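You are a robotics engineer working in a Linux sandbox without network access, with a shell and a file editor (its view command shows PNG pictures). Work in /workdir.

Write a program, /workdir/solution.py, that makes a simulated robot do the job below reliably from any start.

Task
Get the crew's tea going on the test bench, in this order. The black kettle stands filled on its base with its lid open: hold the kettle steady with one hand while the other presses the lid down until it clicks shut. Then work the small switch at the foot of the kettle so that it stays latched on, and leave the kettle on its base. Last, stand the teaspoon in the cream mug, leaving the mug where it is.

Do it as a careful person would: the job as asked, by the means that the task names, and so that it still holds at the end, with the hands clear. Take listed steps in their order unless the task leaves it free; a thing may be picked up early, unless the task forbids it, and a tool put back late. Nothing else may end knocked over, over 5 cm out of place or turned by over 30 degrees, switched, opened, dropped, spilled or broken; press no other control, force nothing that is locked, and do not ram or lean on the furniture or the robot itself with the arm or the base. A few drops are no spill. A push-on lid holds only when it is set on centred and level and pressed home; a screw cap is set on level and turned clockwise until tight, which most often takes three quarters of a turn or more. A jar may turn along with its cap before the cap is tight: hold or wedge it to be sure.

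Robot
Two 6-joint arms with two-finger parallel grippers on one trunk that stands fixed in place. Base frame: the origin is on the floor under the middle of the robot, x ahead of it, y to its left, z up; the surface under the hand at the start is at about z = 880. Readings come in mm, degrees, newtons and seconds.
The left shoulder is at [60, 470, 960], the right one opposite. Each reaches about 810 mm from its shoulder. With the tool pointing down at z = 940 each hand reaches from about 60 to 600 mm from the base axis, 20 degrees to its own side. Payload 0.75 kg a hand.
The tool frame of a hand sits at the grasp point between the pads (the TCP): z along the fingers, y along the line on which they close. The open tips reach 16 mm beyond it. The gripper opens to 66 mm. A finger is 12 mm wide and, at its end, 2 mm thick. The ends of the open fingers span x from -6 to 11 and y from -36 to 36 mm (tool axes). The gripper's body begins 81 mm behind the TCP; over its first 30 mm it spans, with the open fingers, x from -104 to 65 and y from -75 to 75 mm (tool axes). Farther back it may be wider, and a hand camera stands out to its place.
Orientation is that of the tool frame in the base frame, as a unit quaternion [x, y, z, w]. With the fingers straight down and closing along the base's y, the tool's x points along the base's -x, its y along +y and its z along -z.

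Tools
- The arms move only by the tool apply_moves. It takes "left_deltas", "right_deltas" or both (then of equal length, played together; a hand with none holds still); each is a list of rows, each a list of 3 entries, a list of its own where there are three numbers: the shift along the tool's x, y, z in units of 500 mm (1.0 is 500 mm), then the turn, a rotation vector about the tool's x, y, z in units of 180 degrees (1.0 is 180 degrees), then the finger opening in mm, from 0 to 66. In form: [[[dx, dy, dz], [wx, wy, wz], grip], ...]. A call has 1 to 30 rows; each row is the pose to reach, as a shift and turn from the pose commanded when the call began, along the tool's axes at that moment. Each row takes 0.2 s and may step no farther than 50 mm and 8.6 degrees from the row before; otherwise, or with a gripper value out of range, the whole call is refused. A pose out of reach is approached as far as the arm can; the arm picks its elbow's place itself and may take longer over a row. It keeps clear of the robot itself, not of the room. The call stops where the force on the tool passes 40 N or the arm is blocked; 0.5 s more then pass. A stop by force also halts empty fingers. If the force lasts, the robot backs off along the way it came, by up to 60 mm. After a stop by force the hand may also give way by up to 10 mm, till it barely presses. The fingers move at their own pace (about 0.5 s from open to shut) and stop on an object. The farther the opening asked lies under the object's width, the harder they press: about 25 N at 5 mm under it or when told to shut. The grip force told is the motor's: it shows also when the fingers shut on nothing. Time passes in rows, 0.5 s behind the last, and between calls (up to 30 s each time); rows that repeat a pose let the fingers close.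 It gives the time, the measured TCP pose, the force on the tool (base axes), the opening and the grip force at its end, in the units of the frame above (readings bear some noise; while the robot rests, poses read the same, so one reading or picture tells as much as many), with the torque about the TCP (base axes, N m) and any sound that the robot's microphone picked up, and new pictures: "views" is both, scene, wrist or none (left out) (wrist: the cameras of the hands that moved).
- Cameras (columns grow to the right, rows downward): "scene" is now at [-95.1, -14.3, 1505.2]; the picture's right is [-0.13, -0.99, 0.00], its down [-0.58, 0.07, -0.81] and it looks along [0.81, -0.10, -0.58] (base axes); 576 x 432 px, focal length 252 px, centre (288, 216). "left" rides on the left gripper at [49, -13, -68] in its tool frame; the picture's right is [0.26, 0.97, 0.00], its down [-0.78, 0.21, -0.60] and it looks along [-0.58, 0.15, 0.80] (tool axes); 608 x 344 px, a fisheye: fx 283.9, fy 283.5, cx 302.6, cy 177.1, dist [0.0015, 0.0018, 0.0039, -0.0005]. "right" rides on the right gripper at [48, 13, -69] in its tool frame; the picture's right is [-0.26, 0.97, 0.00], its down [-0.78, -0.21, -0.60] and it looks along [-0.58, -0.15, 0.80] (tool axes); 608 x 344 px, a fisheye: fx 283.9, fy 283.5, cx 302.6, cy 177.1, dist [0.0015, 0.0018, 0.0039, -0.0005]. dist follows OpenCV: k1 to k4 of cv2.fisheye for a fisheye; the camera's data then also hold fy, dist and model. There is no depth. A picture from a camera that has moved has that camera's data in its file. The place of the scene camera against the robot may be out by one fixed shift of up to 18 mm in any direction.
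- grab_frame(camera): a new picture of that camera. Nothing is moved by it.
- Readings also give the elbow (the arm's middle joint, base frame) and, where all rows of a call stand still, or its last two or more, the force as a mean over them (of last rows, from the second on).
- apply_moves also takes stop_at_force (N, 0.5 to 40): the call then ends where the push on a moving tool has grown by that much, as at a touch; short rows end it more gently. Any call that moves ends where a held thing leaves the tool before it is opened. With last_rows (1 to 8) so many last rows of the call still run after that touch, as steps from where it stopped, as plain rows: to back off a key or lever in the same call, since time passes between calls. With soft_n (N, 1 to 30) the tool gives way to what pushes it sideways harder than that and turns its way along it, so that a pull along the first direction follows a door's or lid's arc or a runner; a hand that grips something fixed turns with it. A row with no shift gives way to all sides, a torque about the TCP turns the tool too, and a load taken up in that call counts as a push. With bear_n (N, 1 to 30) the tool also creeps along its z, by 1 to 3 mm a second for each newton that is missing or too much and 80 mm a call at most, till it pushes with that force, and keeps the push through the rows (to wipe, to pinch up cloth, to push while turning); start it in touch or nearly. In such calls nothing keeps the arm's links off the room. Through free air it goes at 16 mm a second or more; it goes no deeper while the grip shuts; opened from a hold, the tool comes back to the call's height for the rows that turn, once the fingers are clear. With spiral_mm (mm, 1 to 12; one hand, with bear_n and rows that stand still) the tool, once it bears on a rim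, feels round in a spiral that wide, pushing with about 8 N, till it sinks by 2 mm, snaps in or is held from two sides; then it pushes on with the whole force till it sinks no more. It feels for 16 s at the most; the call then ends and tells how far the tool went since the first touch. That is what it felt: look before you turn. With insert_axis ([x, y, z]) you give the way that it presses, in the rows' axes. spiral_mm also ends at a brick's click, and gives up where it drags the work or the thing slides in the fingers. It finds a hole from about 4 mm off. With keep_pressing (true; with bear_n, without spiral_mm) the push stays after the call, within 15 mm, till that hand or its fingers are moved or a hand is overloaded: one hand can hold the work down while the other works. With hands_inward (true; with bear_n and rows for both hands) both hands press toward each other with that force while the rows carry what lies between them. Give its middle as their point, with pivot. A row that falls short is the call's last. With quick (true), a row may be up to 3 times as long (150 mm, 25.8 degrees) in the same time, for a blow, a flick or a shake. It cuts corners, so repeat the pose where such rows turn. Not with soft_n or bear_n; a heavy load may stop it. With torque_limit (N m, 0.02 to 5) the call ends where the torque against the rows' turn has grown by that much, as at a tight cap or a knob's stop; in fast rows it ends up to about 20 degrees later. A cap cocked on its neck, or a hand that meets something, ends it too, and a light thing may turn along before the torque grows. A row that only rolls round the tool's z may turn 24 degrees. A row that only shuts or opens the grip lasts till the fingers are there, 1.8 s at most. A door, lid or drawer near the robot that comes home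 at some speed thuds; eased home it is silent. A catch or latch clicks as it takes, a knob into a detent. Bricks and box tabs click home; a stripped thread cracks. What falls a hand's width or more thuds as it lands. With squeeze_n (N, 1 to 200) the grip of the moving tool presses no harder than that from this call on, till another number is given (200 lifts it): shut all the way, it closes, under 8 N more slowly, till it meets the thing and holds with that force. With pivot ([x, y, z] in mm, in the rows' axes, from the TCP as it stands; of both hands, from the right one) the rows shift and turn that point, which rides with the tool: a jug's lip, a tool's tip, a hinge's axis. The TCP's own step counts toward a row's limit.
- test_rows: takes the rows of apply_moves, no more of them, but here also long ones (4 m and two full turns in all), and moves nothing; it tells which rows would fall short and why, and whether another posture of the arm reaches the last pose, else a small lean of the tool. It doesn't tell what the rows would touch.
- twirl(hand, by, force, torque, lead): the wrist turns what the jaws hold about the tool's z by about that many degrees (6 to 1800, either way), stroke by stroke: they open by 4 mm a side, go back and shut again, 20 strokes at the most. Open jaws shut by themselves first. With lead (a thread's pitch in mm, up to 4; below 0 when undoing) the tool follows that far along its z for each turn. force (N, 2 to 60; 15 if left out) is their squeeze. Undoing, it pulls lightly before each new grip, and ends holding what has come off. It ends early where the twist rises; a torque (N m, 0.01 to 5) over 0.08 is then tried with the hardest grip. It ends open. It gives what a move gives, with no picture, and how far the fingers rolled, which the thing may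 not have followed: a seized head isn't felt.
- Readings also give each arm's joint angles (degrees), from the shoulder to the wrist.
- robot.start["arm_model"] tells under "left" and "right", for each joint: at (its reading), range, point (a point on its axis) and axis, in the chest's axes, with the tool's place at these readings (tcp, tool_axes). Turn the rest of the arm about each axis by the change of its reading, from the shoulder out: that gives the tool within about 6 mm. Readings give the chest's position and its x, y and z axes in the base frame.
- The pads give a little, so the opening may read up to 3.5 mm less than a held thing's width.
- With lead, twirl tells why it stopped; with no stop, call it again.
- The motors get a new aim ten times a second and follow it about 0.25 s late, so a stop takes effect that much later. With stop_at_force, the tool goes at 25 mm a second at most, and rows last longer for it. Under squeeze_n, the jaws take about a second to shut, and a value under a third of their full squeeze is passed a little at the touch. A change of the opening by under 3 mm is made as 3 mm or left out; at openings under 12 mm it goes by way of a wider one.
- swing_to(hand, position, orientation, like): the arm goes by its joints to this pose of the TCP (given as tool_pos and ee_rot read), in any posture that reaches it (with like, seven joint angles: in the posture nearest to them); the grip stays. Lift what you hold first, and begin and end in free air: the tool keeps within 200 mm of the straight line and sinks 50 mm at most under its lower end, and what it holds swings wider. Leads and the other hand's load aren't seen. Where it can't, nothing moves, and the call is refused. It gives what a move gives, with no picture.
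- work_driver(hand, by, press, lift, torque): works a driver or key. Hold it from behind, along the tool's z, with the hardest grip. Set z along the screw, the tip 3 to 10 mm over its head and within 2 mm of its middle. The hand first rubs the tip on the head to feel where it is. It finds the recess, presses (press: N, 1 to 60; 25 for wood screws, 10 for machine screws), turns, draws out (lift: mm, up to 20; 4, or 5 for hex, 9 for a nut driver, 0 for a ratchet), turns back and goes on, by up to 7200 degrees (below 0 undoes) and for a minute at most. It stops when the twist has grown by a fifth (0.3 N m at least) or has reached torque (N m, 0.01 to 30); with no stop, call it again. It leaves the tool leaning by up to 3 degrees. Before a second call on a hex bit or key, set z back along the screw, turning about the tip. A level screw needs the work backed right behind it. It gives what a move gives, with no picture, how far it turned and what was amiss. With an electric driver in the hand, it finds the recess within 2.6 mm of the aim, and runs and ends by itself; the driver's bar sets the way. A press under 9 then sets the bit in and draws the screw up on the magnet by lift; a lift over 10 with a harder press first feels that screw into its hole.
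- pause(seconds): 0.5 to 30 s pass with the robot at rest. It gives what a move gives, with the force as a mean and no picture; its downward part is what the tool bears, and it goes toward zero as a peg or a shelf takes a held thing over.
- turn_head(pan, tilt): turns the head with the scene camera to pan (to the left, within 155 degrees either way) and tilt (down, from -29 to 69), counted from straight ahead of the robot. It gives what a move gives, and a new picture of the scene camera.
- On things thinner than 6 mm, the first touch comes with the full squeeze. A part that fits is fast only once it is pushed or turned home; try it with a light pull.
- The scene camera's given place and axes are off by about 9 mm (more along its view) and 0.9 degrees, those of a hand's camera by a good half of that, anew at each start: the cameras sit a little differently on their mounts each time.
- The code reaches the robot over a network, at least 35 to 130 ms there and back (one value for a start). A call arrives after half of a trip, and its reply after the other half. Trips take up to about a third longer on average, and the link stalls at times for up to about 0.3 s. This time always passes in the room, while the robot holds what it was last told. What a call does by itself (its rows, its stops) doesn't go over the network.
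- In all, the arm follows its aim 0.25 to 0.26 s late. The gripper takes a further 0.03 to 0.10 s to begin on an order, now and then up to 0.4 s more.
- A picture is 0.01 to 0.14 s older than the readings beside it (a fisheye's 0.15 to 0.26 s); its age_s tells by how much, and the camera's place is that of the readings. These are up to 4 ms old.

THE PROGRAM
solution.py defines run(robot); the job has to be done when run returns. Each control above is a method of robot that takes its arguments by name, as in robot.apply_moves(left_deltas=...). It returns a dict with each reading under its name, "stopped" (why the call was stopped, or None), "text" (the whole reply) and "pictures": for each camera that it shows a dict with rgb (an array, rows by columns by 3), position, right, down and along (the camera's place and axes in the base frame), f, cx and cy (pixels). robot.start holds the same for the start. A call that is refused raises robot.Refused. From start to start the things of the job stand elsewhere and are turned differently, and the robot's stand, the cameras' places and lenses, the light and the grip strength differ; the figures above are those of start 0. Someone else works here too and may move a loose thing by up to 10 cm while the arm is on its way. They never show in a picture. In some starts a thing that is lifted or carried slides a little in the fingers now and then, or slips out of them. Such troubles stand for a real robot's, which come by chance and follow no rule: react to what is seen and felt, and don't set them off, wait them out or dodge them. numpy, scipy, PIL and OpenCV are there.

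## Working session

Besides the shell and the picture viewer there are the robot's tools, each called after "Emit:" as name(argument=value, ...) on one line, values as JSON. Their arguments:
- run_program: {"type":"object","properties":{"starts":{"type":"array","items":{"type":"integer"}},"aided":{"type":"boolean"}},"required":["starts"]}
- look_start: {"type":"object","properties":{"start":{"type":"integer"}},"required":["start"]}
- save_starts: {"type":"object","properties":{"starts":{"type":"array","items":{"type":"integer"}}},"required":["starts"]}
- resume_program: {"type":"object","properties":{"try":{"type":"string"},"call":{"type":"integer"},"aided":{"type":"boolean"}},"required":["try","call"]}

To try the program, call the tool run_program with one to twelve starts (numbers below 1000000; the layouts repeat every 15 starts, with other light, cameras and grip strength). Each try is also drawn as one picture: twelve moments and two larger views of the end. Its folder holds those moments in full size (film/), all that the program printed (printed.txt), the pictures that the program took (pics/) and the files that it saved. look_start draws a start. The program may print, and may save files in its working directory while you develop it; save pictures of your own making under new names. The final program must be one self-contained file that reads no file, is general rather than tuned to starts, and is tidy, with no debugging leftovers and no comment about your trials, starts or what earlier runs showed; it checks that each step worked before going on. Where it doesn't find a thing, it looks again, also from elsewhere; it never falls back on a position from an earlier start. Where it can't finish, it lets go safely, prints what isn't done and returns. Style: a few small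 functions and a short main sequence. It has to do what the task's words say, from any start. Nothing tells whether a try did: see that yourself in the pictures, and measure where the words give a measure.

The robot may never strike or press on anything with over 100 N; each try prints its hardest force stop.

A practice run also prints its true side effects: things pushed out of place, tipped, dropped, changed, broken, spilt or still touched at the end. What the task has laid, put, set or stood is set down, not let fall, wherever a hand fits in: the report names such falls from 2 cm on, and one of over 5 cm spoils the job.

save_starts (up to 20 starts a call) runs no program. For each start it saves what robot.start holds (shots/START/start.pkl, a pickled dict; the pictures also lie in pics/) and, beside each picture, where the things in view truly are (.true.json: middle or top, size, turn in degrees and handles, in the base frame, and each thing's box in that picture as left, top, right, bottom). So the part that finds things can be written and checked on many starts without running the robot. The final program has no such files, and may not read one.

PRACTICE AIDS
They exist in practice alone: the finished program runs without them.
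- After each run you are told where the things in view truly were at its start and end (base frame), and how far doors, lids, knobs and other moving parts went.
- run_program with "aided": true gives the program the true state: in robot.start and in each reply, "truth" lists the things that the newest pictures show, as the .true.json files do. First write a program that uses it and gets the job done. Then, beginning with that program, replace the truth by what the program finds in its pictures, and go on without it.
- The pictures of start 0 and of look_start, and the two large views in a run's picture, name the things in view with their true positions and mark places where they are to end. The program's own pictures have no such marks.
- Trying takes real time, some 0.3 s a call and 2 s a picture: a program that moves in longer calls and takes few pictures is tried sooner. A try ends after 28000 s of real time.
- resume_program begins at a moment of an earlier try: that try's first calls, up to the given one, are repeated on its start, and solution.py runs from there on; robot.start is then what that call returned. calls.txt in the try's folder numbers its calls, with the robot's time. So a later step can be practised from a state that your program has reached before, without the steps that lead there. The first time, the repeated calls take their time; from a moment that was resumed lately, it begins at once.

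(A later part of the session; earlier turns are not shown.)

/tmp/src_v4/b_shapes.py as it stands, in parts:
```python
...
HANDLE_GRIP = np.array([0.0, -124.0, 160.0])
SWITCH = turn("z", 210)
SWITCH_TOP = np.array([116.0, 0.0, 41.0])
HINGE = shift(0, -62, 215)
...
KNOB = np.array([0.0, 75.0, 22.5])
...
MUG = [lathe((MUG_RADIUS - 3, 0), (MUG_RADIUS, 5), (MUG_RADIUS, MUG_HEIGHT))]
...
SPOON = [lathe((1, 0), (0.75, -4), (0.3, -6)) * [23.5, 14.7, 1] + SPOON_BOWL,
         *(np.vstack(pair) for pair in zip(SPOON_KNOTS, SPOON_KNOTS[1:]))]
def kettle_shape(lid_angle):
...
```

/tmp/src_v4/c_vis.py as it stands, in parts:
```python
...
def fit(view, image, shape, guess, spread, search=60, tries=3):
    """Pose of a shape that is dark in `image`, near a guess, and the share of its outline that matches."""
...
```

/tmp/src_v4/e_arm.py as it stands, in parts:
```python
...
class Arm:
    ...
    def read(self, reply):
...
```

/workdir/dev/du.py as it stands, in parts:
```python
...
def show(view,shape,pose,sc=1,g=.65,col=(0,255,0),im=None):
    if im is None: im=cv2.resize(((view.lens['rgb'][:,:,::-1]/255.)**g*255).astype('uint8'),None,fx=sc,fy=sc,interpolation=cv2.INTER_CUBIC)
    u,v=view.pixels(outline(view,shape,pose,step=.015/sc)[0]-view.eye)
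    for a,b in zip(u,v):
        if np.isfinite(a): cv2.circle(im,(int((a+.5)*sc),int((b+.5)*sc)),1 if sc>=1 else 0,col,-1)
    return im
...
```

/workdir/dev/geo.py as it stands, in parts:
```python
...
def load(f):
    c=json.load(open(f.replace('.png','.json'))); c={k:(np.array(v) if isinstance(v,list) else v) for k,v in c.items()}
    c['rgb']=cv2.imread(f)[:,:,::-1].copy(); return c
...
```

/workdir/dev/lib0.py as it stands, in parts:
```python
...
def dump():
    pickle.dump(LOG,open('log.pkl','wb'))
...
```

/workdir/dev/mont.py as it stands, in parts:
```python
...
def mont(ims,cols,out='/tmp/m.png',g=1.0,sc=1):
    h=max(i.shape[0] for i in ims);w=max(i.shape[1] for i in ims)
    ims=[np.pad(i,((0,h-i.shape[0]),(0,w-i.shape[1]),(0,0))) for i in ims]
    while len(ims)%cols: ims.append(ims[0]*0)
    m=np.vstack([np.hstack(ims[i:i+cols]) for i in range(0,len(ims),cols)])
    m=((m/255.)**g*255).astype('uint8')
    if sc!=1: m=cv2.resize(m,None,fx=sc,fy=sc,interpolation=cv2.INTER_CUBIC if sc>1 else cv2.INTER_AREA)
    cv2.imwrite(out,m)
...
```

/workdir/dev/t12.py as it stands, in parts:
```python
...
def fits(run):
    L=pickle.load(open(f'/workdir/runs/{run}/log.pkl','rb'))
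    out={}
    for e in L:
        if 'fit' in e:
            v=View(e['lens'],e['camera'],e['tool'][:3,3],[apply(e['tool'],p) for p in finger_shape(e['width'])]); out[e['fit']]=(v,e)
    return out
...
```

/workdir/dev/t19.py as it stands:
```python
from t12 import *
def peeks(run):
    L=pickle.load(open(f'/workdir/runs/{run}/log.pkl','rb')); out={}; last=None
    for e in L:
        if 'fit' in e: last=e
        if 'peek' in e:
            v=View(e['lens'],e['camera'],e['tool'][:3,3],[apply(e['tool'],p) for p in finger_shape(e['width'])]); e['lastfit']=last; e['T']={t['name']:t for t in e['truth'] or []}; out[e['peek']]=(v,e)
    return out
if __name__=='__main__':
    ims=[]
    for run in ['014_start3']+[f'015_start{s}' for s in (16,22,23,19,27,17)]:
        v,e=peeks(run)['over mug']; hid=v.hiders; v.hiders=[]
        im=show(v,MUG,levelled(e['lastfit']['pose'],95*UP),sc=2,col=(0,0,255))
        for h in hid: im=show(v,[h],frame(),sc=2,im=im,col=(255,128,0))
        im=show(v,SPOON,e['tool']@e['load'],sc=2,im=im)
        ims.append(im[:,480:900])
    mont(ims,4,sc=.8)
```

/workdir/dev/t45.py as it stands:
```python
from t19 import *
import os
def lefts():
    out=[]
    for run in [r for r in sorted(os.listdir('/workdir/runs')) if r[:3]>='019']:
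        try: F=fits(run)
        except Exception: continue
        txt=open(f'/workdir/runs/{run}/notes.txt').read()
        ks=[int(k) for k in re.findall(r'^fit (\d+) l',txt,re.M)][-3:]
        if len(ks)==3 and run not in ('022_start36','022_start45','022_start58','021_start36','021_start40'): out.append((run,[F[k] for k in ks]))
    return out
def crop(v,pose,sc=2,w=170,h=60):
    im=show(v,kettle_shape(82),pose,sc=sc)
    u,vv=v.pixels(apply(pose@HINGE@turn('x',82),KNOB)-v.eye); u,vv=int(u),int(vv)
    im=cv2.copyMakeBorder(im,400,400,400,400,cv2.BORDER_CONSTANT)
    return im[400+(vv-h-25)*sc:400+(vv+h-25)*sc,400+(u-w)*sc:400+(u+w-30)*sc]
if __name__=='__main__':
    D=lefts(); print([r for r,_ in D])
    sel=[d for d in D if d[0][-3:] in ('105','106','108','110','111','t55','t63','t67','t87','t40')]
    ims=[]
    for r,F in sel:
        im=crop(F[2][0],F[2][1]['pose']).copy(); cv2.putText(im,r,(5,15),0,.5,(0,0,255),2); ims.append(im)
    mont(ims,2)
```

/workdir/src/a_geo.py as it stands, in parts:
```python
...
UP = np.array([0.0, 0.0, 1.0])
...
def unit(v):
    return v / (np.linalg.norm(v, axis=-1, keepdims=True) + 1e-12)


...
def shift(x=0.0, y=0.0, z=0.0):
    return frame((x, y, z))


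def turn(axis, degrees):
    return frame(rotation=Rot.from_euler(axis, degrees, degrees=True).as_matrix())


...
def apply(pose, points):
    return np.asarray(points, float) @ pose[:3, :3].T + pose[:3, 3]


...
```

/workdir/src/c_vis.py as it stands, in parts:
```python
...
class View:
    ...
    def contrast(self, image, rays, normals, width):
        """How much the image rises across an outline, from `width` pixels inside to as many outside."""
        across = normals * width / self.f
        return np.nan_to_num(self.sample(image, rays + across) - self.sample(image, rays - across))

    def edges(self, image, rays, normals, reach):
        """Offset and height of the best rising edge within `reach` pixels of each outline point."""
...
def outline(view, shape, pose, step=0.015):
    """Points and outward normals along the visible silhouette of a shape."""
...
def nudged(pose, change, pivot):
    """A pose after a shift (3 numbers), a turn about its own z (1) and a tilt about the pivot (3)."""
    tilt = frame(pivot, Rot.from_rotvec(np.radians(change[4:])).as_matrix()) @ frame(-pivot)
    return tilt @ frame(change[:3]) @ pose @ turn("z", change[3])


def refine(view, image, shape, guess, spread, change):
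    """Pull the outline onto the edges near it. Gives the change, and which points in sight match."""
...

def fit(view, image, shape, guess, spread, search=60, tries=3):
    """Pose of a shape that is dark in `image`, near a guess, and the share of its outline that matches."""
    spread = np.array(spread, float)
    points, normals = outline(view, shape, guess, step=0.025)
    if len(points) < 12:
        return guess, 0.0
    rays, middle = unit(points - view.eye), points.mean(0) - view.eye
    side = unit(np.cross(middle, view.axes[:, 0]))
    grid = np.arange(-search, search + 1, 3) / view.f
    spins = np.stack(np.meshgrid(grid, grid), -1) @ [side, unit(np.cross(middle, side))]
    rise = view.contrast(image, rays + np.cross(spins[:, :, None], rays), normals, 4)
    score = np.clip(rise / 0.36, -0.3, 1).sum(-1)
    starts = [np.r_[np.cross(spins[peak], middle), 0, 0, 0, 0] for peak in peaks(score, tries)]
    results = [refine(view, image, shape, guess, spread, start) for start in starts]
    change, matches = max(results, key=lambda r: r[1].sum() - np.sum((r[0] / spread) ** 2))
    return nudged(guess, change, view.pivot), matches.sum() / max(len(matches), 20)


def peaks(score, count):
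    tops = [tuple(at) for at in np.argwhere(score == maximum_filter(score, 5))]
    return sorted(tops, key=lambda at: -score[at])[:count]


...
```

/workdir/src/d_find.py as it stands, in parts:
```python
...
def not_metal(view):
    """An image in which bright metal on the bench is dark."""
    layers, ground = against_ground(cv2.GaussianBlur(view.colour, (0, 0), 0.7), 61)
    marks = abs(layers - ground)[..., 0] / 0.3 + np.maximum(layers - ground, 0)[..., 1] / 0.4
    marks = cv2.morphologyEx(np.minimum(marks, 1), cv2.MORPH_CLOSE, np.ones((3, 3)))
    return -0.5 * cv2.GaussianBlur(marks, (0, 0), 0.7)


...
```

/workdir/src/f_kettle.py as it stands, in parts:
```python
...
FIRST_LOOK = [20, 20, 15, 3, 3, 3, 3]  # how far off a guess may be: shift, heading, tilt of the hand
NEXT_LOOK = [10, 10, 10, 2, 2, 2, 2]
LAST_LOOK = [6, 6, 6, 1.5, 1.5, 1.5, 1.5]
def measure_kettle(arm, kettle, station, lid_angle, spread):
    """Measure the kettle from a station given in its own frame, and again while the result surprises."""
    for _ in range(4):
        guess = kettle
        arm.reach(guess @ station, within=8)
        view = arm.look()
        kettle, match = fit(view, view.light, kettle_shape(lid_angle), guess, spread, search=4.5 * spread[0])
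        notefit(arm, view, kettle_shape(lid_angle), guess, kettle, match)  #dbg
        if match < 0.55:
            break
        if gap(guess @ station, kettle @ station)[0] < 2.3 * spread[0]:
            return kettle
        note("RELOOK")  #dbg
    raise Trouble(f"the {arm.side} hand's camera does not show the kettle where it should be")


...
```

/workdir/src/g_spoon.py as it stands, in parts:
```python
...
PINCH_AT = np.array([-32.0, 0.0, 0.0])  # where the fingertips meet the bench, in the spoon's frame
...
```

View /tmp/m.png

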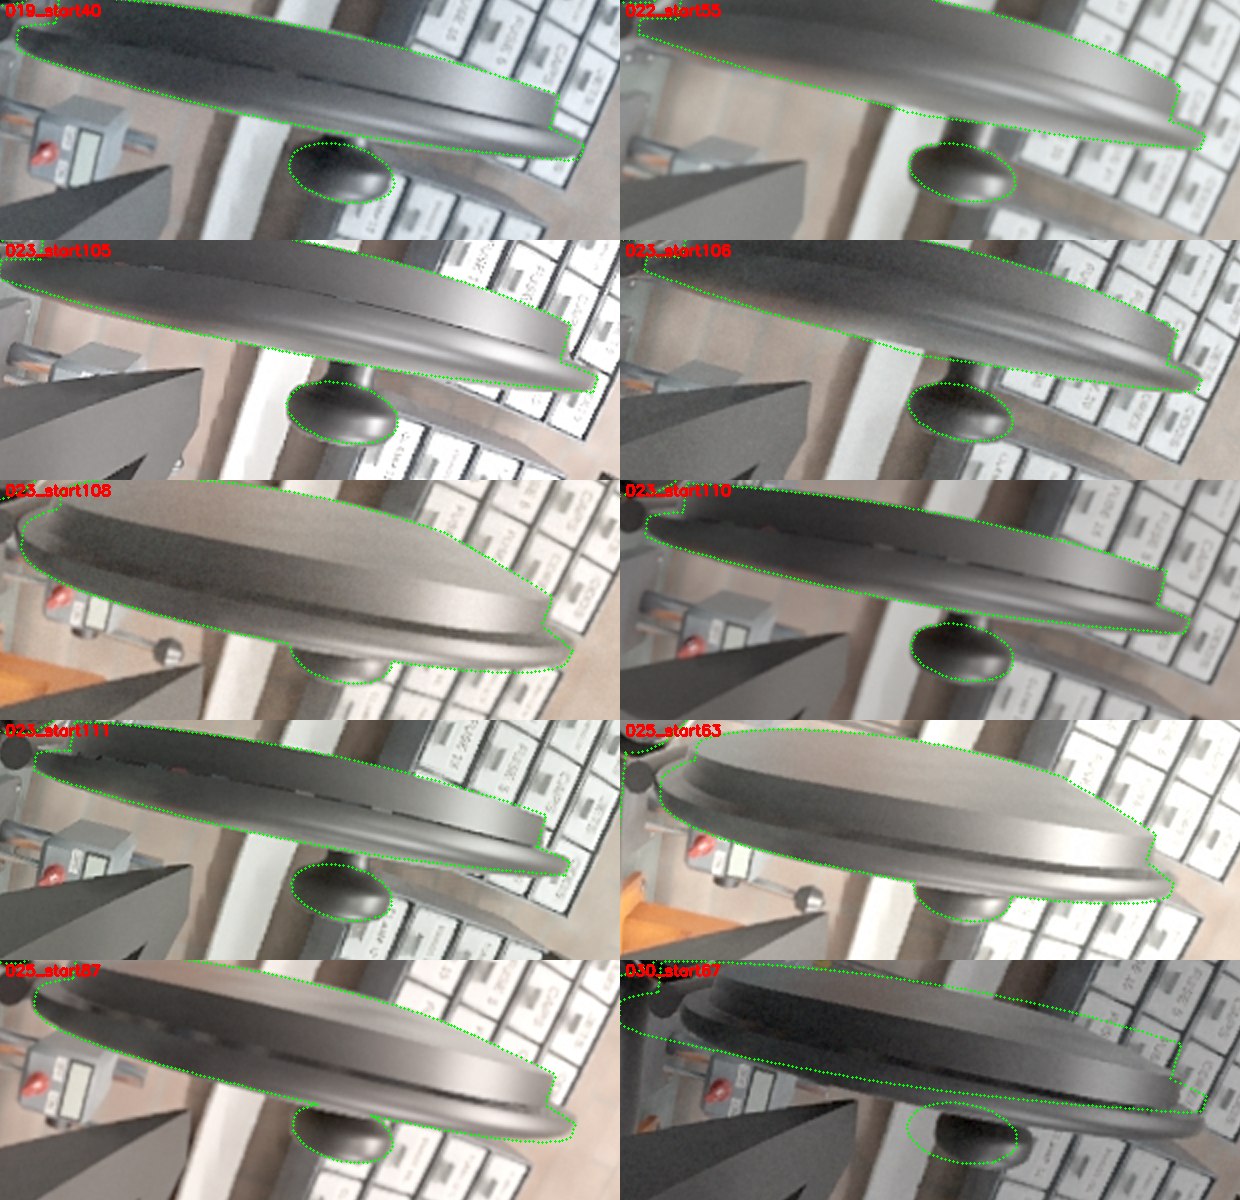

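```bash
cd /workdir/dev; cat > t46.py <<'E'
from t45 import *
D=lefts(); S=kettle_shape(82); rng=np.random.default_rng(0)
def knob(p): return apply(p@HINGE@turn('x',82),KNOB)
r,F=D[-1]
for (v,e),sp in zip(F,(FIRST_LOOK,NEXT_LOOK,LAST_LOOK)):
    print('logged',knob(e['guess']),knob(e['pose']))
    res=[]
    for t in range(14):
        g=nudged(e['guess'],rng.normal(size=7)*np.array(NEXT_LOOK),v.pivot)
        p,m=fit(v,v.light,S,g,sp,4.5*sp[0]); res.append((m,knob(p),p))
    res.sort(key=lambda x:-x[0])
    for m,k,p in res: print(f'  {m:.2f}',k,np.degrees(Rot.from_matrix(p[:3,:3]).as_rotvec()))
E
python3 t46.py
```

```text
logged [ 375.7   75.1 1182.6] [ 386.3   82.1 1186.5]
  0.90 [ 385.3   82.5 1186.5] [ 3.  -3.4 -0.3]
  0.90 [ 385.7   82.3 1186.4] [ 3.1 -3.3 -0.3]
  0.90 [ 387.3   81.8 1186.6] [ 3.2 -2.8 -0.1]
  0.90 [ 386.3   82.1 1186.7] [ 3.2 -3.  -0.2]
  0.89 [ 386.5   82.1 1186.8] [ 3.2 -3.  -0.2]
  0.89 [ 385.9   82.2 1186.7] [ 3.1 -3.1 -0.2]
  0.89 [ 386.5   82.1 1186.7] [ 3.2 -3.  -0.2]
  0.88 [ 385.8   82.3 1186.6] [ 3.1 -3.2 -0.3]
  0.88 [ 386.3   82.1 1186.5] [ 3.1 -3.1 -0.3]
  0.88 [ 386.5   82.1 1186.6] [ 3.1 -3.  -0.2]
  0.88 [ 386.6   82.  1186.5] [ 3.1 -3.  -0.3]
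  0.88 [ 385.9   82.3 1186.6] [ 3.1 -3.2 -0.3]
  0.88 [ 386.3   82.1 1186.4] [ 3.1 -3.1 -0.3]
  0.88 [ 385.8   82.2 1186.5] [ 3.1 -3.2 -0.3]
logged [ 386.3   82.1 1186.5] [ 367.3   77.5 1188.8]
  0.81 [ 368.1   75.7 1188.8] [ 1.6 -4.9  1. ]
  0.80 [ 368.1   75.7 1188.7] [ 1.6 -5.1  1.1]
  0.80 [ 367.5   75.8 1188.9] [ 1.6 -5.1  0.9]
  0.80 [ 371.2   76.4 1187.5] [ 0.8 -5.6 -0.4]
  0.79 [ 372.    76.2 1187.6] [ 0.9 -5.1 -0.5]
  0.78 [ 367.8   77.3 1188.6] [ 0.8 -5.3 -0.9]
  0.77 [ 367.9   77.3 1188.8] [ 0.9 -4.9 -1. ]
  0.77 [ 368.6   77.1 1188.5] [ 0.8 -5.1 -0.9]
  0.76 [ 369.7   76.7 1187.5] [ 0.7 -6.1 -0.5]
  0.76 [ 367.5   77.4 1188.7] [ 0.8 -5.3 -1. ]
  0.75 [ 368.8   77.  1188.2] [ 0.8 -5.5 -0.8]
  0.74 [ 366.5   77.7 1188.9] [ 0.7 -5.4 -1.1]
  0.74 [ 367.    77.6 1189.1] [ 0.8 -5.  -1.1]
  0.69 [ 378.7   73.2 1185.4] [ 1.6 -6.3  2.2]
logged [ 367.3   77.5 1188.8] [ 359.5   74.5 1178.4]
  0.68 [ 369.9   70.9 1187.6] [-2.6 -4.6 -3.8]
  0.66 [ 385.9   63.6 1181.3] [ 2.6 -3.1 -4.5]
  0.63 [ 358.4   76.9 1188.6] [ 0.9 -8.4 -1.4]
  0.63 [ 372.2   70.7 1187.8] [-1.8 -3.2 -2.5]
  0.59 [ 368.7   72.7 1186.2] [-1.2 -6.3  2.5]
  0.59 [ 370.    72.7 1182.3] [ 4.9 -3.7 -2.7]
  0.58 [ 353.    78.8 1191.9] [-0.6 -7.7  3.3]
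  0.56 [ 361.2   92.5 1189.4] [ 0.  -5.1  1.6]
  0.53 [ 356.7   79.7 1195. ] [-0.4 -3.3  0.1]
  0.52 [ 367.8   77.9 1206.1] [-1.6 -3.9 -1.7]
  0.47 [ 337.3   78.8 1201.3] [-0.3 -7.3 -0.1]
  0.46 [ 375.9   89.  1182.9] [-2.1 -5.5  0.5]
  0.43 [ 350.6   74.7 1201.4] [-2.3 -8.5 -3.9]
  0.34 [ 366.1   83.  1224.7] [-2.8 -7.2  2.8]
```

```bash
cd /workdir/dev; cat > t47.py <<'E'
from t45 import *
D=lefts(); S=kettle_shape(82); rng=np.random.default_rng(0)
def knob(p): return apply(p@HINGE@turn('x',82),KNOB)
r,F=D[-1]; ims=[]
for k in (1,2):
    v,e=F[k]
    L=np.clip((v.light-3.2)/2*255,0,255).astype('uint8')
    ims.append(cv2.resize(cv2.cvtColor(L,cv2.COLOR_GRAY2BGR),None,fx=2,fy=2,interpolation=cv2.INTER_CUBIC)[:330,100:860])
    ims.append(cv2.resize(np.clip(v.lens['rgb'][:,:,::-1]*1.8,0,255).astype('uint8'),None,fx=2,fy=2,interpolation=cv2.INTER_CUBIC)[:330,100:860])
mont(ims,2)
print(F[2][0].lens['rgb'][60:110:4,250])
E
python3 t47.py
```

```text
[[29 29 28]
 [26 25 25]
 [29 29 28]
 [26 27 26]
 [26 27 27]
 [ 8  7  7]
 [27 25 26]
 [32 31 34]
 [47 46 46]
 [48 47 48]
 [60 59 57]
 [ 8  5  4]
 [ 9 10  8]]
```

View /tmp/m.png

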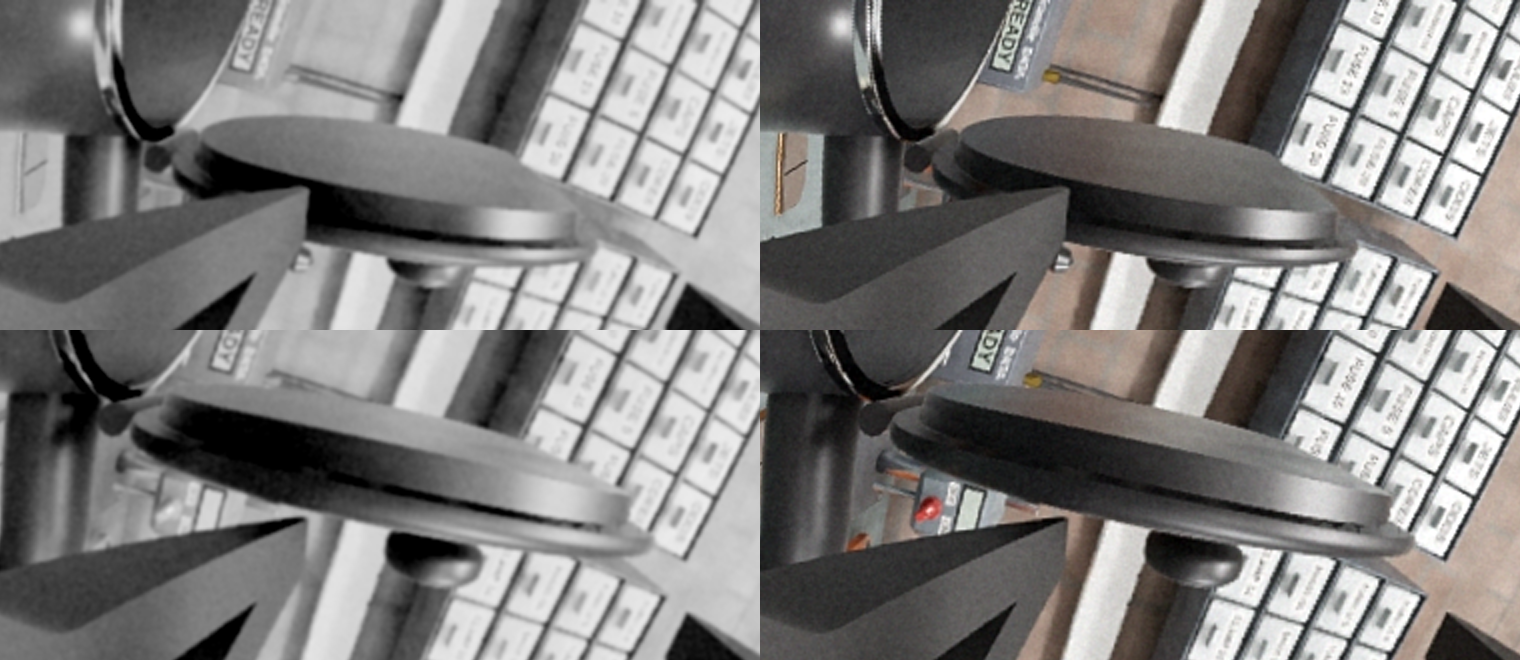

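```bash
cd /workdir/dev; cat > t48.py <<'E'
from t45 import *
from multiprocessing import Pool
D=lefts(); S=kettle_shape(82)
def knob(p): return apply(p@HINGE@turn('x',82),KNOB)
def variant(v,name):
    L=v.light; med=np.median(L)
    if name=='base': return L
    if name[0]=='f': return np.maximum(L,med-float(name[1:]))
    if name[0]=='s': return np.logaddexp(L,med-float(name[1:]))*(1+np.exp(-float(name[1:])+.3))
    if name[0]=='c': return cv2.morphologyEx(L,cv2.MORPH_CLOSE,cv2.getStructuringElement(cv2.MORPH_ELLIPSE,(int(name[1:]),)*2))
    if name[0]=='b':
        L=cv2.morphologyEx(L,cv2.MORPH_CLOSE,cv2.getStructuringElement(cv2.MORPH_ELLIPSE,(7,7))); return np.maximum(L,med-float(name[1:]))
if __name__=='__main__':
    r,F=D[-1]; rng=np.random.default_rng(0)
    for name in sys.argv[1:]:
      for (v,e),sp in list(zip(F,(FIRST_LOOK,NEXT_LOOK,LAST_LOOK)))[1:]:
        res=[]
        for t in range(8):
            g=nudged(shift(0 if sp is NEXT_LOOK else 10)@e['guess'],rng.normal(size=7)*np.array(sp)*.7,v.pivot)
            p,m=fit(v,variant(v,name),S,g,sp,4.5*sp[0]); res.append((m,knob(p),p))
        res.sort(key=lambda x:-x[0])
        print(name,' '.join(f'{m:.2f}:{k[0]:.0f},{k[1]:.0f},{k[2]-1100:.0f}' for m,k,p in res))
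E
python3 t48.py base f0.8 f0.6 f0.4 s0.5 s0 c7 b0.6
```

```text
base 0.79:371,76,87 0.78:370,77,87 0.78:369,77,88 0.77:373,76,88 0.76:369,77,88 0.76:367,77,89 0.75:368,77,89 0.69:380,73,86
base 0.82:370,72,87 0.77:370,71,87 0.69:372,66,86 0.59:377,69,89 0.57:386,75,98 0.55:368,68,87 0.55:384,67,99 0.54:391,72,96
f0.8 0.77:371,76,88 0.77:372,76,87 0.76:370,77,88 0.76:370,76,87 0.76:370,76,88 0.75:371,76,87 0.75:370,77,88 0.68:380,73,85
f0.8 0.77:371,72,87 0.69:368,68,88 0.63:372,70,88 0.63:374,65,86 0.63:371,70,88 0.62:373,75,87 0.59:362,71,91 0.47:386,61,80
f0.6 0.80:368,76,89 0.78:368,76,89 0.75:369,75,88 0.74:371,76,88 0.74:372,76,87 0.73:370,77,88 0.71:363,76,91 0.69:367,78,88
f0.6 0.79:370,72,87 0.72:371,71,87 0.61:372,66,85 0.60:371,70,88 0.58:373,75,87 0.57:371,73,87 0.52:382,69,98 0.51:382,66,81
f0.4 0.74:370,75,88 0.73:367,76,89 0.72:368,76,89 0.68:371,76,88 0.63:381,73,86 0.63:367,77,89 0.59:380,73,86 0.47:373,80,88
f0.4 0.75:370,72,87 0.72:370,72,87 0.55:370,74,86 0.49:376,67,100 0.49:389,64,97 0.48:377,71,84 0.47:369,74,87 0.34:387,83,96
s0.5 0.82:368,76,89 0.81:368,76,89 0.80:371,76,87 0.79:369,75,89 0.78:369,77,88 0.77:373,76,87 0.77:369,77,88 0.77:367,78,89
s0.5 0.80:371,72,87 0.78:371,72,87 0.72:370,71,87 0.70:368,67,87 0.70:372,70,88 0.67:371,66,86 0.66:372,70,88 0.53:383,66,99
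s0 0.83:368,76,89 0.79:368,76,89 0.78:368,77,88 0.78:369,77,88 0.77:368,77,88 0.77:367,77,89 0.77:367,78,89 0.72:366,78,89
s0 0.81:370,72,87 0.71:368,67,88 0.71:372,70,88 0.67:372,66,86 0.66:372,66,85 0.56:379,69,91 0.55:382,74,97 0.49:370,76,96
c7 0.78:371,76,87 0.78:372,76,87 0.77:369,75,89 0.75:371,76,87 0.74:370,75,88 0.70:367,78,90 0.68:378,74,86 0.66:378,74,86
c7 0.79:371,71,88 0.77:370,72,87 0.77:371,72,88 0.76:370,72,87 0.65:370,72,87 0.63:386,64,82 0.61:386,72,90 0.58:370,71,87
b0.6 0.75:367,76,89 0.75:367,76,89 0.75:367,76,89 0.74:368,75,89 0.74:370,75,88 0.73:371,76,87 0.73:372,76,87 0.65:375,74,87
b0.6 0.76:370,72,87 0.75:370,71,87 0.74:370,72,87 0.57:373,65,87 0.56:372,73,87 0.49:367,68,87 0.48:367,68,87 0.43:372,64,86
```

```bash
cd /workdir/dev; cat > t49.py <<'E'
import os; os.environ['OMP_NUM_THREADS']='1'; os.environ['OPENBLAS_NUM_THREADS']='1'
from t48 import *
cv2.setNumThreads(1)
def fit2(view, image, shape, guess, spread, search=60, tries=3, hops=0, depths=(0,)):
    spread = np.array(spread, float)
    points, normals = outline(view, shape, guess, step=0.025)
    if len(points) < 12:
        return guess, 0.0
    middle = points.mean(0) - view.eye
    side = unit(np.cross(middle, view.axes[:, 0]))
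    grid = np.arange(-search, search + 1, 3) / view.f
    spins = np.stack(np.meshgrid(grid, grid), -1) @ [side, unit(np.cross(middle, side))]
    starts=[]
    for d in depths:
        push=d*spread[0]*unit(middle)
        rays=unit(points+push-view.eye)
        rise = view.contrast(image, rays + np.cross(spins[:, :, None], rays), normals, 4)
        score = np.clip(rise / 0.36, -0.3, 1).sum(-1)
        starts += [np.r_[push+np.cross(spins[peak], middle+push), 0, 0, 0, 0] for peak in peaks(score, tries)]
    worth=lambda r: r[1].sum() - np.sum((r[0] / spread) ** 2)
    best = max((refine(view, image, shape, guess, spread, start) for start in starts),key=worth)
    rng=np.random.default_rng(0)
    for _ in range(hops):
        best=max(best,refine(view,image,shape,guess,spread,best[0]+rng.normal(size=7)*spread*HOP),key=worth)
    change,matches=best
    return nudged(guess, change, view.pivot), matches.sum() / max(len(matches), 20)
HOP=.5
def ref(i):
    r,F=D[i]; out=[]
    rng=np.random.default_rng(i)
    for (v,e),sp in list(zip(F,(FIRST_LOOK,NEXT_LOOK,LAST_LOOK))):
        g0=e['pose']; best=(g0,0)
        if r=='030_start67' and sp is LAST_LOOK: g0=shift(10,-2,9)@g0
        for t in range(3):
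            c=fit2(v,variant(v,'s0.5'),S,g0,sp,15,2,hops=3,depths=(-1,0,1))
            if c[1]>best[1]: best=c; 
            g0=best[0]
        out.append(best)
    return out
def job(a):
    i,name,kw=a; r,F=D[i]; rng=np.random.default_rng(i); out=[]
    for k,sp in ((1,NEXT_LOOK),(2,LAST_LOOK)):
        v,e=F[k]; im=variant(v,name)
        for t in range(5):
            g=nudged(REF[i][k][0],rng.normal(size=7)*np.array(sp),v.pivot)
            t0=time.process_time(); p,m=fit2(v,im,S,g,sp,4.5*sp[0],**kw)
            out.append((k,np.linalg.norm(knob(p)-knob(REF[i][k][0])),m,time.process_time()-t0,i))
    return out
if os.path.exists('ref49.pkl'): REF=pickle.load(open('ref49.pkl','rb'))
else:
    with Pool(2) as P: REF=P.map(ref,range(len(D)))
    pickle.dump(REF,open('ref49.pkl','wb'))
    for (r,F),R in zip(D,REF): print(r,*[f"{m:.2f} {knob(p)-knob(e['pose'])}" for (p,m),(v,e) in zip(R,F)],'|',knob(R[1][0])-knob(R[0][0]),knob(R[2][0])-knob(R[1][0]))
def bench(name,**kw):
    with Pool(2) as P: R=np.array(sum(P.map(job,[(i,name,kw) for i in range(len(D))]),[]))
    print(name,kw,*[f'| look{k+1} >3:{(R[R[:,0]==k,1]>3).mean():.2f} >6:{(R[R[:,0]==k,1]>6).mean():.2f} >12:{(R[R[:,0]==k,1]>12).mean():.2f} t {R[R[:,0]==k,3].mean():.2f}' for k in (1,2)],flush=True)
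    return R
if __name__=='__main__':
    for a in sys.argv[1:]: eval('bench('+a+')')
E
time python3 t49.py "'base'" "'s0.5'" "'c7'"
```

```text
019_start36 0.88 [ 0.3 -0.  -0.1] 0.81 [-0.1 -0.  -0.1] 0.93 [-0.3  0.  -0. ] | [-1.8 -3.7  2.7] [-1.9 -0.6 -1.8]
019_start40 0.89 [0. 0. 0.] 0.80 [ 0.2 -0.1 -0.1] 0.94 [-0.5  0.1 -0. ] | [10.8  1.7 -2.7] [-1.1  2.3  4. ]
019_start41 0.89 [-4.5 -0.2  2.1] 0.83 [-2.5 -1.   1.9] 0.96 [0.1 0.  0.1] | [4.4 4.5 4.1] [-0.6 -1.9  1.5]
021_start45 0.88 [ 0.3 -0.1 -0. ] 0.79 [-0.3  0.  -0. ] 0.91 [-0.2  0.  -0.1] | [ 0.3 -0.8  4.6] [-2.7 -2.1  0.1]
021_start58 0.91 [-5.4  1.   0.4] 0.82 [-0.3  0.1 -0.3] 0.89 [-0.9  0.3 -0.3] | [-6.2 -4.9 -3.9] [-3.2  2.2 -2.8]
022_start55 0.89 [-0.4  0.3  0.2] 0.87 [ 4.5 -1.1 -1.8] 0.79 [-1.2  0.1 -0.4] | [12.5  1.5 -2.4] [-2.6  2.4  2. ]
023_start105 0.89 [-1.5 -1.3  0.7] 0.80 [-0.1  0.  -0.1] 0.86 [-0.9  0.  -0.2] | [2.4 0.7 4.1] [-3.6 -3.4 -1.1]
023_start106 0.86 [-2.5 -0.   1. ] 0.81 [-0.6  0.1 -0.1] 0.85 [-2.5  0.4 -1. ] | [-0.9  0.2 -1.6] [-3.   1.5 -1.5]
023_start107 0.91 [-0.4  0.2  0. ] 0.82 [-0.4  0.2 -0. ] 0.86 [-0.3 -0.   0.1] | [ 0.4 -0.8 -1.6] [0.2 0.1 0.9]
023_start108 0.91 [-0.2  0.2  0.1] 0.88 [ 0.2 -0.1 -0.1] 0.84 [-0.1 -0.  -0. ] | [ 0.6  1.4 -2.3] [-1.  -0.5  0.3]
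023_start109 0.84 [-0.5  0.2  0.1] 0.75 [-0.3  0.1 -0.1] 0.89 [-1.1  0.2 -0.2] | [ 2.5 -0.   1.3] [-3.1 -0.   1.1]
023_start110 0.88 [-0.1  0.2  0.2] 0.76 [-0.3  0.1 -0.1] 0.89 [-0.7 -0.2  0. ] | [-4.  -2.   7.1] [-1.2  0.1 -1.7]
023_start111 0.90 [-3.5 -0.   1.2] 0.85 [-0.4  0.1 -0.1] 0.91 [-0.6  0.1 -0.2] | [ 0.1 -2.4  1.8] [-3.2  0.3 -0.8]
023_start112 0.87 [-0.2 -0.  -0.1] 0.79 [-0.8  0.1 -0. ] 0.86 [-0.1  0.1 -0.1] | [-13.6  -6.8   2.4] [-1.4 -0.  -3.3]
024_start62 0.89 [-0.1  0.1 -0. ] 0.81 [-0.4  0.1 -0. ] 0.90 [-0.4  0.1 -0.1] | [ 1.3  0.1 -0.6] [-1.8  1.4  0.2]
024_start71 0.89 [-0.1  0.1  0. ] 0.82 [ 0.5 -0.1 -0.4] 0.91 [-0. -0.  0.] | [5.  4.6 3.7] [-0.9 -2.9  2.8]
024_start72 0.87 [ 0.1 -0.   0. ] 0.84 [-0. -0. -0.] 0.87 [-0.4  0.1  0. ] | [ 7.7  5.8 -2.9] [-1.5  1.1  4.2]
025_start63 0.90 [-0.3  0.2  0.1] 0.84 [-0.4  0.1 -0.1] 0.83 [-0.  0. -0.] | [-0.2  0.1 -0.2] [ 1.5 -1.2  0.1]
025_start75 0.90 [-0.1  0.1  0.1] 0.74 [-0.1  0.1 -0.3] 0.92 [-0.3  0.  -0.1] | [1.3 0.6 3.2] [-3.  -2.2  0.7]
025_start87 0.92 [-1.3 -0.7  0.5] 0.79 [-0.5  0.  -0.2] 0.85 [ 0.3  0.  -0.1] | [ 7.1  8.2 -0.7] [ 3.2 -1.5  3.6]
030_start67 0.90 [-5.6  0.5  1.2] 0.81 [-0.6 -1.4  0.1] 0.81 [11.4 -2.9  8.9] | [-14.   -6.5   1.2] [ 4.3 -4.5 -1.6]
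base {} | look2 >3:0.36 >6:0.27 >12:0.13 t 0.28 | look3 >3:0.21 >6:0.13 >12:0.02 t 0.29
s0.5 {} | look2 >3:0.36 >6:0.23 >12:0.15 t 0.29 | look3 >3:0.20 >6:0.10 >12:0.02 t 0.29
c7 {} | look2 >3:0.26 >6:0.19 >12:0.10 t 0.28 | look3 >3:0.08 >6:0.05 >12:0.02 t 0.29
real	3m8.419s
user	5m25.818s
sys	0m0.731s
```

```bash
cd /workdir/dev; time python3 t49.py "'c7',depths=(-1.3,0,1.3),tries=2" "'c7',hops=4" "'c11'" "'c7',depths=(-1.3,0,1.3),tries=2,hops=3"
```

```text
c7 {'depths': (-1.3, 0, 1.3), 'tries': 2} | look2 >3:0.15 >6:0.10 >12:0.06 t 0.60 | look3 >3:0.05 >6:0.01 >12:0.00 t 0.59
c7 {'hops': 4} | look2 >3:0.12 >6:0.11 >12:0.09 t 0.62 | look3 >3:0.05 >6:0.02 >12:0.01 t 0.63
c11 {} | look2 >3:0.32 >6:0.25 >12:0.14 t 0.27 | look3 >3:0.10 >6:0.04 >12:0.00 t 0.28
c7 {'depths': (-1.3, 0, 1.3), 'tries': 2, 'hops': 3} | look2 >3:0.09 >6:0.06 >12:0.04 t 0.84 | look3 >3:0.01 >6:0.00 >12:0.00 t 0.85
real	4m46.957s
user	8m15.754s
sys	0m0.840s
```

```bash
cd /workdir/dev; cat > t50.py <<'E'
import t49
from t49 import *
def shifts(view, image, shape, pose, search, count):
    points, normals = outline(view, shape, pose, step=0.025)
    rays, middle = unit(points - view.eye), points.mean(0) - view.eye
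    side = unit(np.cross(middle, view.axes[:, 0]))
    grid = np.arange(-search, search + 1, 3) / view.f
    spins = np.stack(np.meshgrid(grid, grid), -1) @ [side, unit(np.cross(middle, side))]
    rise = view.contrast(image, rays + np.cross(spins[:, :, None], rays), normals, 4)
    return [np.r_[np.cross(spins[peak], middle), 0, 0, 0, 0] for peak in peaks(np.clip(rise / 0.36, -0.3, 1).sum(-1), count)]
def fit3(view, image, shape, guess, spread, search=60, tries=3, rounds=1, sig=.7, fixed=False):
    spread = np.array(spread, float); results=[]; change=np.zeros(7)
    J=np.random.default_rng(0).normal(0,sig,(rounds,7)); J[0]=0
    if fixed:
        J=J*fixed; J[1:,:3]=np.outer([(-1)**k*1.3 for k in range(rounds-1)],view.axes[:,2])
    for jolt in J:
        begin=change+jolt*spread
        results+=[refine(view,image,shape,guess,spread,begin+s) for s in shifts(view,image,shape,nudged(guess,begin,view.pivot),search,tries)]
        change,matches=max(results,key=lambda r: r[1].sum() - np.sum((r[0] / spread) ** 2))
    return nudged(guess, change, view.pivot), matches.sum() / max(len(matches), 20)
t49.fit2=fit3
if __name__=='__main__':
    for a in sys.argv[1:]: eval('bench('+a+')')
E
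time python3 t50.py "'c7',rounds=4,tries=2" "'c7',rounds=5,tries=2,fixed=.7" "'c7',rounds=5,tries=2,sig=1.0"
```

```text
c7 {'rounds': 4, 'tries': 2} | look2 >3:0.10 >6:0.09 >12:0.06 t 0.87 | look3 >3:0.02 >6:0.00 >12:0.00 t 0.86
c7 {'rounds': 5, 'tries': 2, 'fixed': 0.7} | look2 >3:0.10 >6:0.05 >12:0.05 t 1.00 | look3 >3:0.03 >6:0.00 >12:0.00 t 0.98
c7 {'rounds': 5, 'tries': 2, 'sig': 1.0} | look2 >3:0.07 >6:0.05 >12:0.03 t 0.97 | look3 >3:0.01 >6:0.00 >12:0.00 t 0.97
real	5m44.461s
user	9m57.441s
sys	0m0.792s
```

```bash
cd /workdir; python3 - <<'E'
p='src/c_vis.py'; s=open(p).read()
a=s.index('def fit(view'); b=s.index('def peaks(')
s=s[:a]+'''def rough_shifts(view, image, shape, pose, search, count):
    """The shifts across the line of sight, by up to `search` pixels, that lay the outline best on edges."""
    points, normals = outline(view, shape, pose, step=0.025)
    if len(points) < 12:
        return []
    rays, middle = unit(points - view.eye), points.mean(0) - view.eye
    side = unit(np.cross(middle, view.axes[:, 0]))
    grid = np.arange(-search, search + 1, 3) / view.f
    spins = np.stack(np.meshgrid(grid, grid), -1) @ [side, unit(np.cross(middle, side))]
    rise = view.contrast(image, rays + np.cross(spins[:, :, None], rays), normals, 4)
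    score = np.clip(rise / 0.36, -0.3, 1).sum(-1)
    return [np.r_[np.cross(spins[peak], middle), 0, 0, 0, 0] for peak in peaks(score, count)]


def fit(view, image, shape, guess, spread, search, tries=3, rounds=1):
    """Pose of a shape that is dark in `image`, near a guess, and the share of its outline that matches.

    Each further round starts from the best result so far, jolted by about the spread.
    """
    spread, change = np.array(spread, float), np.zeros(7)
    results = [(change, np.zeros(0))]
    for jolt in [0, *np.random.default_rng(0).normal(0, spread, (rounds - 1, 7))]:
        for move in rough_shifts(view, image, shape, nudged(guess, change + jolt, view.pivot), search, tries):
            results.append(refine(view, image, shape, guess, spread, change + jolt + move))
        change, matches = max(results, key=lambda r: r[1].sum() - np.sum((r[0] / spread) ** 2))
    return nudged(guess, change, view.pivot), matches.sum() / max(len(matches), 20)


'''+s[b:]
open(p,'w').write(s)
p='src/f_kettle.py'; s=open(p).read()
s=s.replace('''        kettle, match = fit(view, view.light, kettle_shape(lid_angle), guess, spread, search=4.5 * spread[0])
''','''        no_seams = cv2.morphologyEx(view.light, cv2.MORPH_CLOSE, cv2.getStructuringElement(cv2.MORPH_ELLIPSE, (7, 7)))
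        kettle, match = fit(view, no_seams, kettle_shape(lid_angle), guess, spread, 4.5 * spread[0], tries=2, rounds=5)
''')
open(p,'w').write(s)
E
cd dev; cat > t51.py <<'E'
import os; os.environ['OMP_NUM_THREADS']='1'; os.environ['OPENBLAS_NUM_THREADS']='1'
from t19 import *
from multiprocessing import Pool
cv2.setNumThreads(1)
runs=[r for r in sorted(os.listdir('/workdir/runs')) if r[:3] in ('021','022','023') and r not in ('021_start36','021_start45','021_start58')]
def c7(v): return cv2.morphologyEx(v.light, cv2.MORPH_CLOSE, cv2.getStructuringElement(cv2.MORPH_ELLIPSE, (7, 7)))
def cases(run):
    F=fits(run); txt=open(f'/workdir/runs/{run}/notes.txt').read()
    m=int(re.findall(r'standing plans[^\n]*\n(?:[^\n]*\n)*?fit (\d+)',txt)[0])
    sw=apply(SWITCH,SWITCH_TOP)
    return F,{'hold':(1,kettle_shape(82),FIRST_LOOK,90,HANDLE_GRIP),'holdN':(2,kettle_shape(82),LAST_LOOK,27,HANDLE_GRIP),'sw':(6,kettle_shape(0),FIRST_LOOK,90,sw),'swN':(7,kettle_shape(0),LAST_LOOK,27,sw),
      'spoon2':(9,SPOON,[10,10,1.5,4,2,2,2],36,PINCH_AT),'spoon3':(10,SPOON,[10,10,1.5,4,2,2,2],24,PINCH_AT),'mug':(m+1,MUG,[20,20,15,.01,2,2,2],90,95*UP)}
def job(a):
    run,name,imf,kw=a; F,C=cases(run); k,S,sp,search,pt=C[name]; v,e=F[k]; im=eval(imf); rng=np.random.default_rng(int(run.split('t')[-1])); out=[]
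    for t in range(4):
        g=e['guess'] if t==0 else nudged(e['pose'],rng.normal(size=7)*np.array(sp)*(.35 if name[:2]=='sp' else .7),v.pivot)
        t0=time.process_time(); p,m=fit(v,im,S,g,sp,search,**kw)
        d=apply(p,pt)-apply(e['pose'],pt)
        if name[:2]=='sp': d=d@e['pose'][:3,1]
        out.append((t,np.linalg.norm(d),m,time.process_time()-t0))
    return out
def bench(name,imf,**kw):
    with Pool(2) as P: R=np.array(sum(P.map(job,[(r,name,imf,kw) for r in runs]),[]))
    print(name,imf,kw,'own guess max %.1f'%R[R[:,0]==0,1].max(),'errs',np.sort(R[:,1])[::-1][[0,1,2,4,8,24]],'share min %.2f med %.2f'%(R[:,2].min(),np.median(R[:,2])),'t %.2f'%R[:,3].mean(),flush=True)
if __name__=='__main__':
    for n in ('hold','holdN','sw','swN'):
        bench(n,'v.light'); bench(n,'c7(v)',tries=2,rounds=5)
    for n in ('spoon2','spoon3'):
        bench(n,'not_metal(v)'); bench(n,'not_metal(v)',tries=2,rounds=4)
    bench('mug','v.not_cream',tries=4); bench('mug','v.not_cream',tries=2,rounds=4)
E
time python3 t51.py
```

```text
hold v.light {} own guess max 0.0 errs [23.8 11.1  1.6  1.2  0.9  0.6] share min 0.84 med 0.99 t 0.31
hold c7(v) {'tries': 2, 'rounds': 5} own guess max 3.2 errs [4.  3.9 3.7 3.6 3.3 2.7] share min 0.94 med 0.98 t 1.11
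holdN v.light {} own guess max 0.3 errs [1.4 1.  0.9 0.8 0.7 0.3] share min 0.94 med 0.96 t 0.25
holdN c7(v) {'tries': 2, 'rounds': 5} own guess max 1.9 errs [2.7 2.7 2.6 2.2 2.  1.2] share min 0.91 med 0.96 t 0.88
sw v.light {} own guess max 0.0 errs [104.1  43.9  26.7  19.7  13.6   1.5] share min 0.20 med 0.96 t 0.32
sw c7(v) {'tries': 2, 'rounds': 5} own guess max 15.4 errs [96.4 37.7 32.6 15.4 12.5  4.7] share min 0.16 med 0.95 t 1.22
swN v.light {} own guess max 0.4 errs [15.  12.   5.6  3.9  3.   1.1] share min 0.82 med 0.99 t 0.25
swN c7(v) {'tries': 2, 'rounds': 5} own guess max 7.4 errs [7.9 7.6 7.4 5.8 4.4 1.8] share min 0.83 med 0.97 t 0.87
spoon2 not_metal(v) {} own guess max 0.0 errs [0.4 0.2 0.2 0.1 0.1 0. ] share min 0.65 med 0.85 t 0.16
spoon2 not_metal(v) {'tries': 2, 'rounds': 4} own guess max 0.2 errs [0.3 0.2 0.2 0.2 0.1 0.1] share min 0.68 med 0.86 t 0.42
spoon3 not_metal(v) {} own guess max 0.0 errs [0.4 0.3 0.3 0.2 0.2 0.1] share min 0.60 med 0.81 t 0.14
spoon3 not_metal(v) {'tries': 2, 'rounds': 4} own guess max 0.6 errs [0.8 0.6 0.5 0.4 0.2 0.1] share min 0.62 med 0.82 t 0.44
mug v.not_cream {'tries': 4} own guess max 0.0 errs [46.6 26.3  3.2  3.1  1.8  0.8] share min 0.67 med 0.83 t 0.19
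mug v.not_cream {'tries': 2, 'rounds': 4} own guess max 1.2 errs [45.9 26.3  3.1  3.   1.9  0.7] share min 0.72 med 0.83 t 0.40
real	3m31.066s
user	6m25.073s
sys	0m10.355s
```

```bash
cd /workdir/dev; cat > t52.py <<'E'
from t51 import *
ims=[]
for name in ('sw','swN'):
  for run in runs:
    F,C=cases(run); k,S,sp,search,pt=C[name]; v,e=F[k]
    o=f'{name} {run}'; P=[]
    for im,kw in ((v.light,dict(tries=2,rounds=5)),(c7(v),dict(tries=3)),(c7(v),dict(tries=2,rounds=5))):
        p,m=fit(v,im,S,e['guess'],sp,search,**kw); P.append(p)
        o+=f" | {m:.2f} {apply(p,pt)-apply(e['pose'],pt)}"
    print(o)
    if max(np.linalg.norm(apply(p,pt)-apply(e['pose'],pt)) for p in P)>5.5:
        im=show(v,S,e['pose'],sc=2); im=show(v,S,P[2],sc=2,im=im,col=(0,0,255)); cv2.putText(im,name+run,(300,400),0,.7,(0,255,255),2); ims.append(im[:420,250:1000])
mont(ims[:6],2)
E
python3 t52.py
```

```text
sw 021_start40 | 0.96 [ 0.1 -0.  -0.2] | 0.97 [1.5 2.  2.9] | 0.98 [1.  1.7 3.6]
sw 022_start36 | 0.99 [ 4.9  0.1 -9. ] | 0.95 [-0.9  0.   0.7] | 0.88 [  5.4  -0.7 -10.8]
sw 022_start45 | 0.96 [  8.4  -3.7 -20. ] | 0.93 [-0.3  0.2  0.4] | 0.94 [-0.2 -0.1  0.1]
sw 022_start55 | 0.96 [ 0.1  0.  -0.1] | 0.88 [1.8 1.3 3.2] | 0.87 [1.6 1.4 3.5]
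sw 022_start58 | 0.98 [-0.1  0.   0.5] | 0.94 [-1.   1.1  8.7] | 0.95 [-1.4  1.1  9.4]
sw 023_start105 | 0.96 [0. 0. 0.] | 0.95 [-2.6  1.4 11.3] | 0.95 [-2.4  1.4 10.8]
sw 023_start106 | 0.98 [0.  0.1 0.1] | 0.95 [ 0.2 -0.1 -1.2] | 0.95 [ 0.3 -0.2 -1.2]
sw 023_start107 | 1.00 [ 0.9  0.1 -1.7] | 0.91 [1.3 1.5 4.3] | 0.98 [-1.  -0.3  0.8]
sw 023_start108 | 0.97 [0. 0. 0.] | 0.93 [-0.2  0.   0.1] | 0.95 [-0.1  0.1 -0.1]
sw 023_start109 | 0.99 [-0.1  0.   0.2] | 0.97 [-3.4  1.  10.6] | 0.97 [-3.4  1.  10.6]
sw 023_start110 | 0.96 [0. 0. 0.] | 0.90 [-6.5 -0.1 10.6] | 0.89 [-1.8  0.1  3.1]
sw 023_start111 | 0.85 [  5.3  -1.8 -13.3] | 0.83 [-1.4 -0.4  1.6] | 0.91 [-12.7  -5.5   6.7]
sw 023_start112 | 0.95 [0. 0. 0.] | 0.89 [-1.   0.5  2.5] | 0.89 [-0.7  0.4  2.1]
swN 021_start40 | 0.88 [ 0.1  0.  -0.1] | 0.90 [-0.8  1.5 -0.8] | 0.90 [-0.2 -0.  -0.5]
swN 022_start36 | 1.00 [-0.1  0.   0.4] | 0.94 [-0.5 -0.1  0.1] | 0.94 [-0.5 -0.1  0.1]
swN 022_start45 | 1.00 [ 0.2 -0.  -0.3] | 1.00 [-0.   0.2  0.1] | 1.00 [-0.   0.2  0.1]
swN 022_start55 | 1.00 [0. 0. 0.] | 0.98 [ 0.3 -0.7 -0.8] | 0.98 [ 0.3 -0.7 -0.7]
swN 022_start58 | 1.00 [-0.2  0.2  0.2] | 1.00 [-0.5  2.1  5.3] | 1.00 [-0.5  2.1  5.3]
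swN 023_start105 | 0.98 [-0.1  0.1  0. ] | 0.96 [-1.7  3.   6.7] | 0.96 [-1.6  3.   6.6]
swN 023_start106 | 0.95 [-0.   0.   0.1] | 0.94 [-0.3 -0.2 -0.3] | 0.94 [-0.3 -0.2 -0.3]
swN 023_start107 | 1.00 [ 0.  0. -0.] | 0.91 [-0.1 -0.4 -1.3] | 0.91 [-0.1 -0.4 -1.3]
swN 023_start108 | 1.00 [-0.1 -0.1  0.3] | 1.00 [ 0.2  0.1 -0.5] | 1.00 [ 0.1  0.2 -0.4]
swN 023_start109 | 0.97 [ 0.1  0.  -0.2] | 0.92 [-0.3 -0.1 -0.2] | 0.92 [-0.2 -0.1 -0.5]
swN 023_start110 | 1.00 [ 0.1  0.  -0.1] | 1.00 [-0.3  0.1  0.4] | 1.00 [-0.1  0.   0.1]
swN 023_start111 | 1.00 [-0.3  0.1  0.5] | 0.84 [-0.1 -0.5 -2.1] | 0.84 [-0.1 -0.5 -2.1]
swN 023_start112 | 1.00 [-0.  -0.4  0.5] | 1.00 [-0.  -0.3  0.3] | 1.00 [-0.  -0.3  0.3]
```

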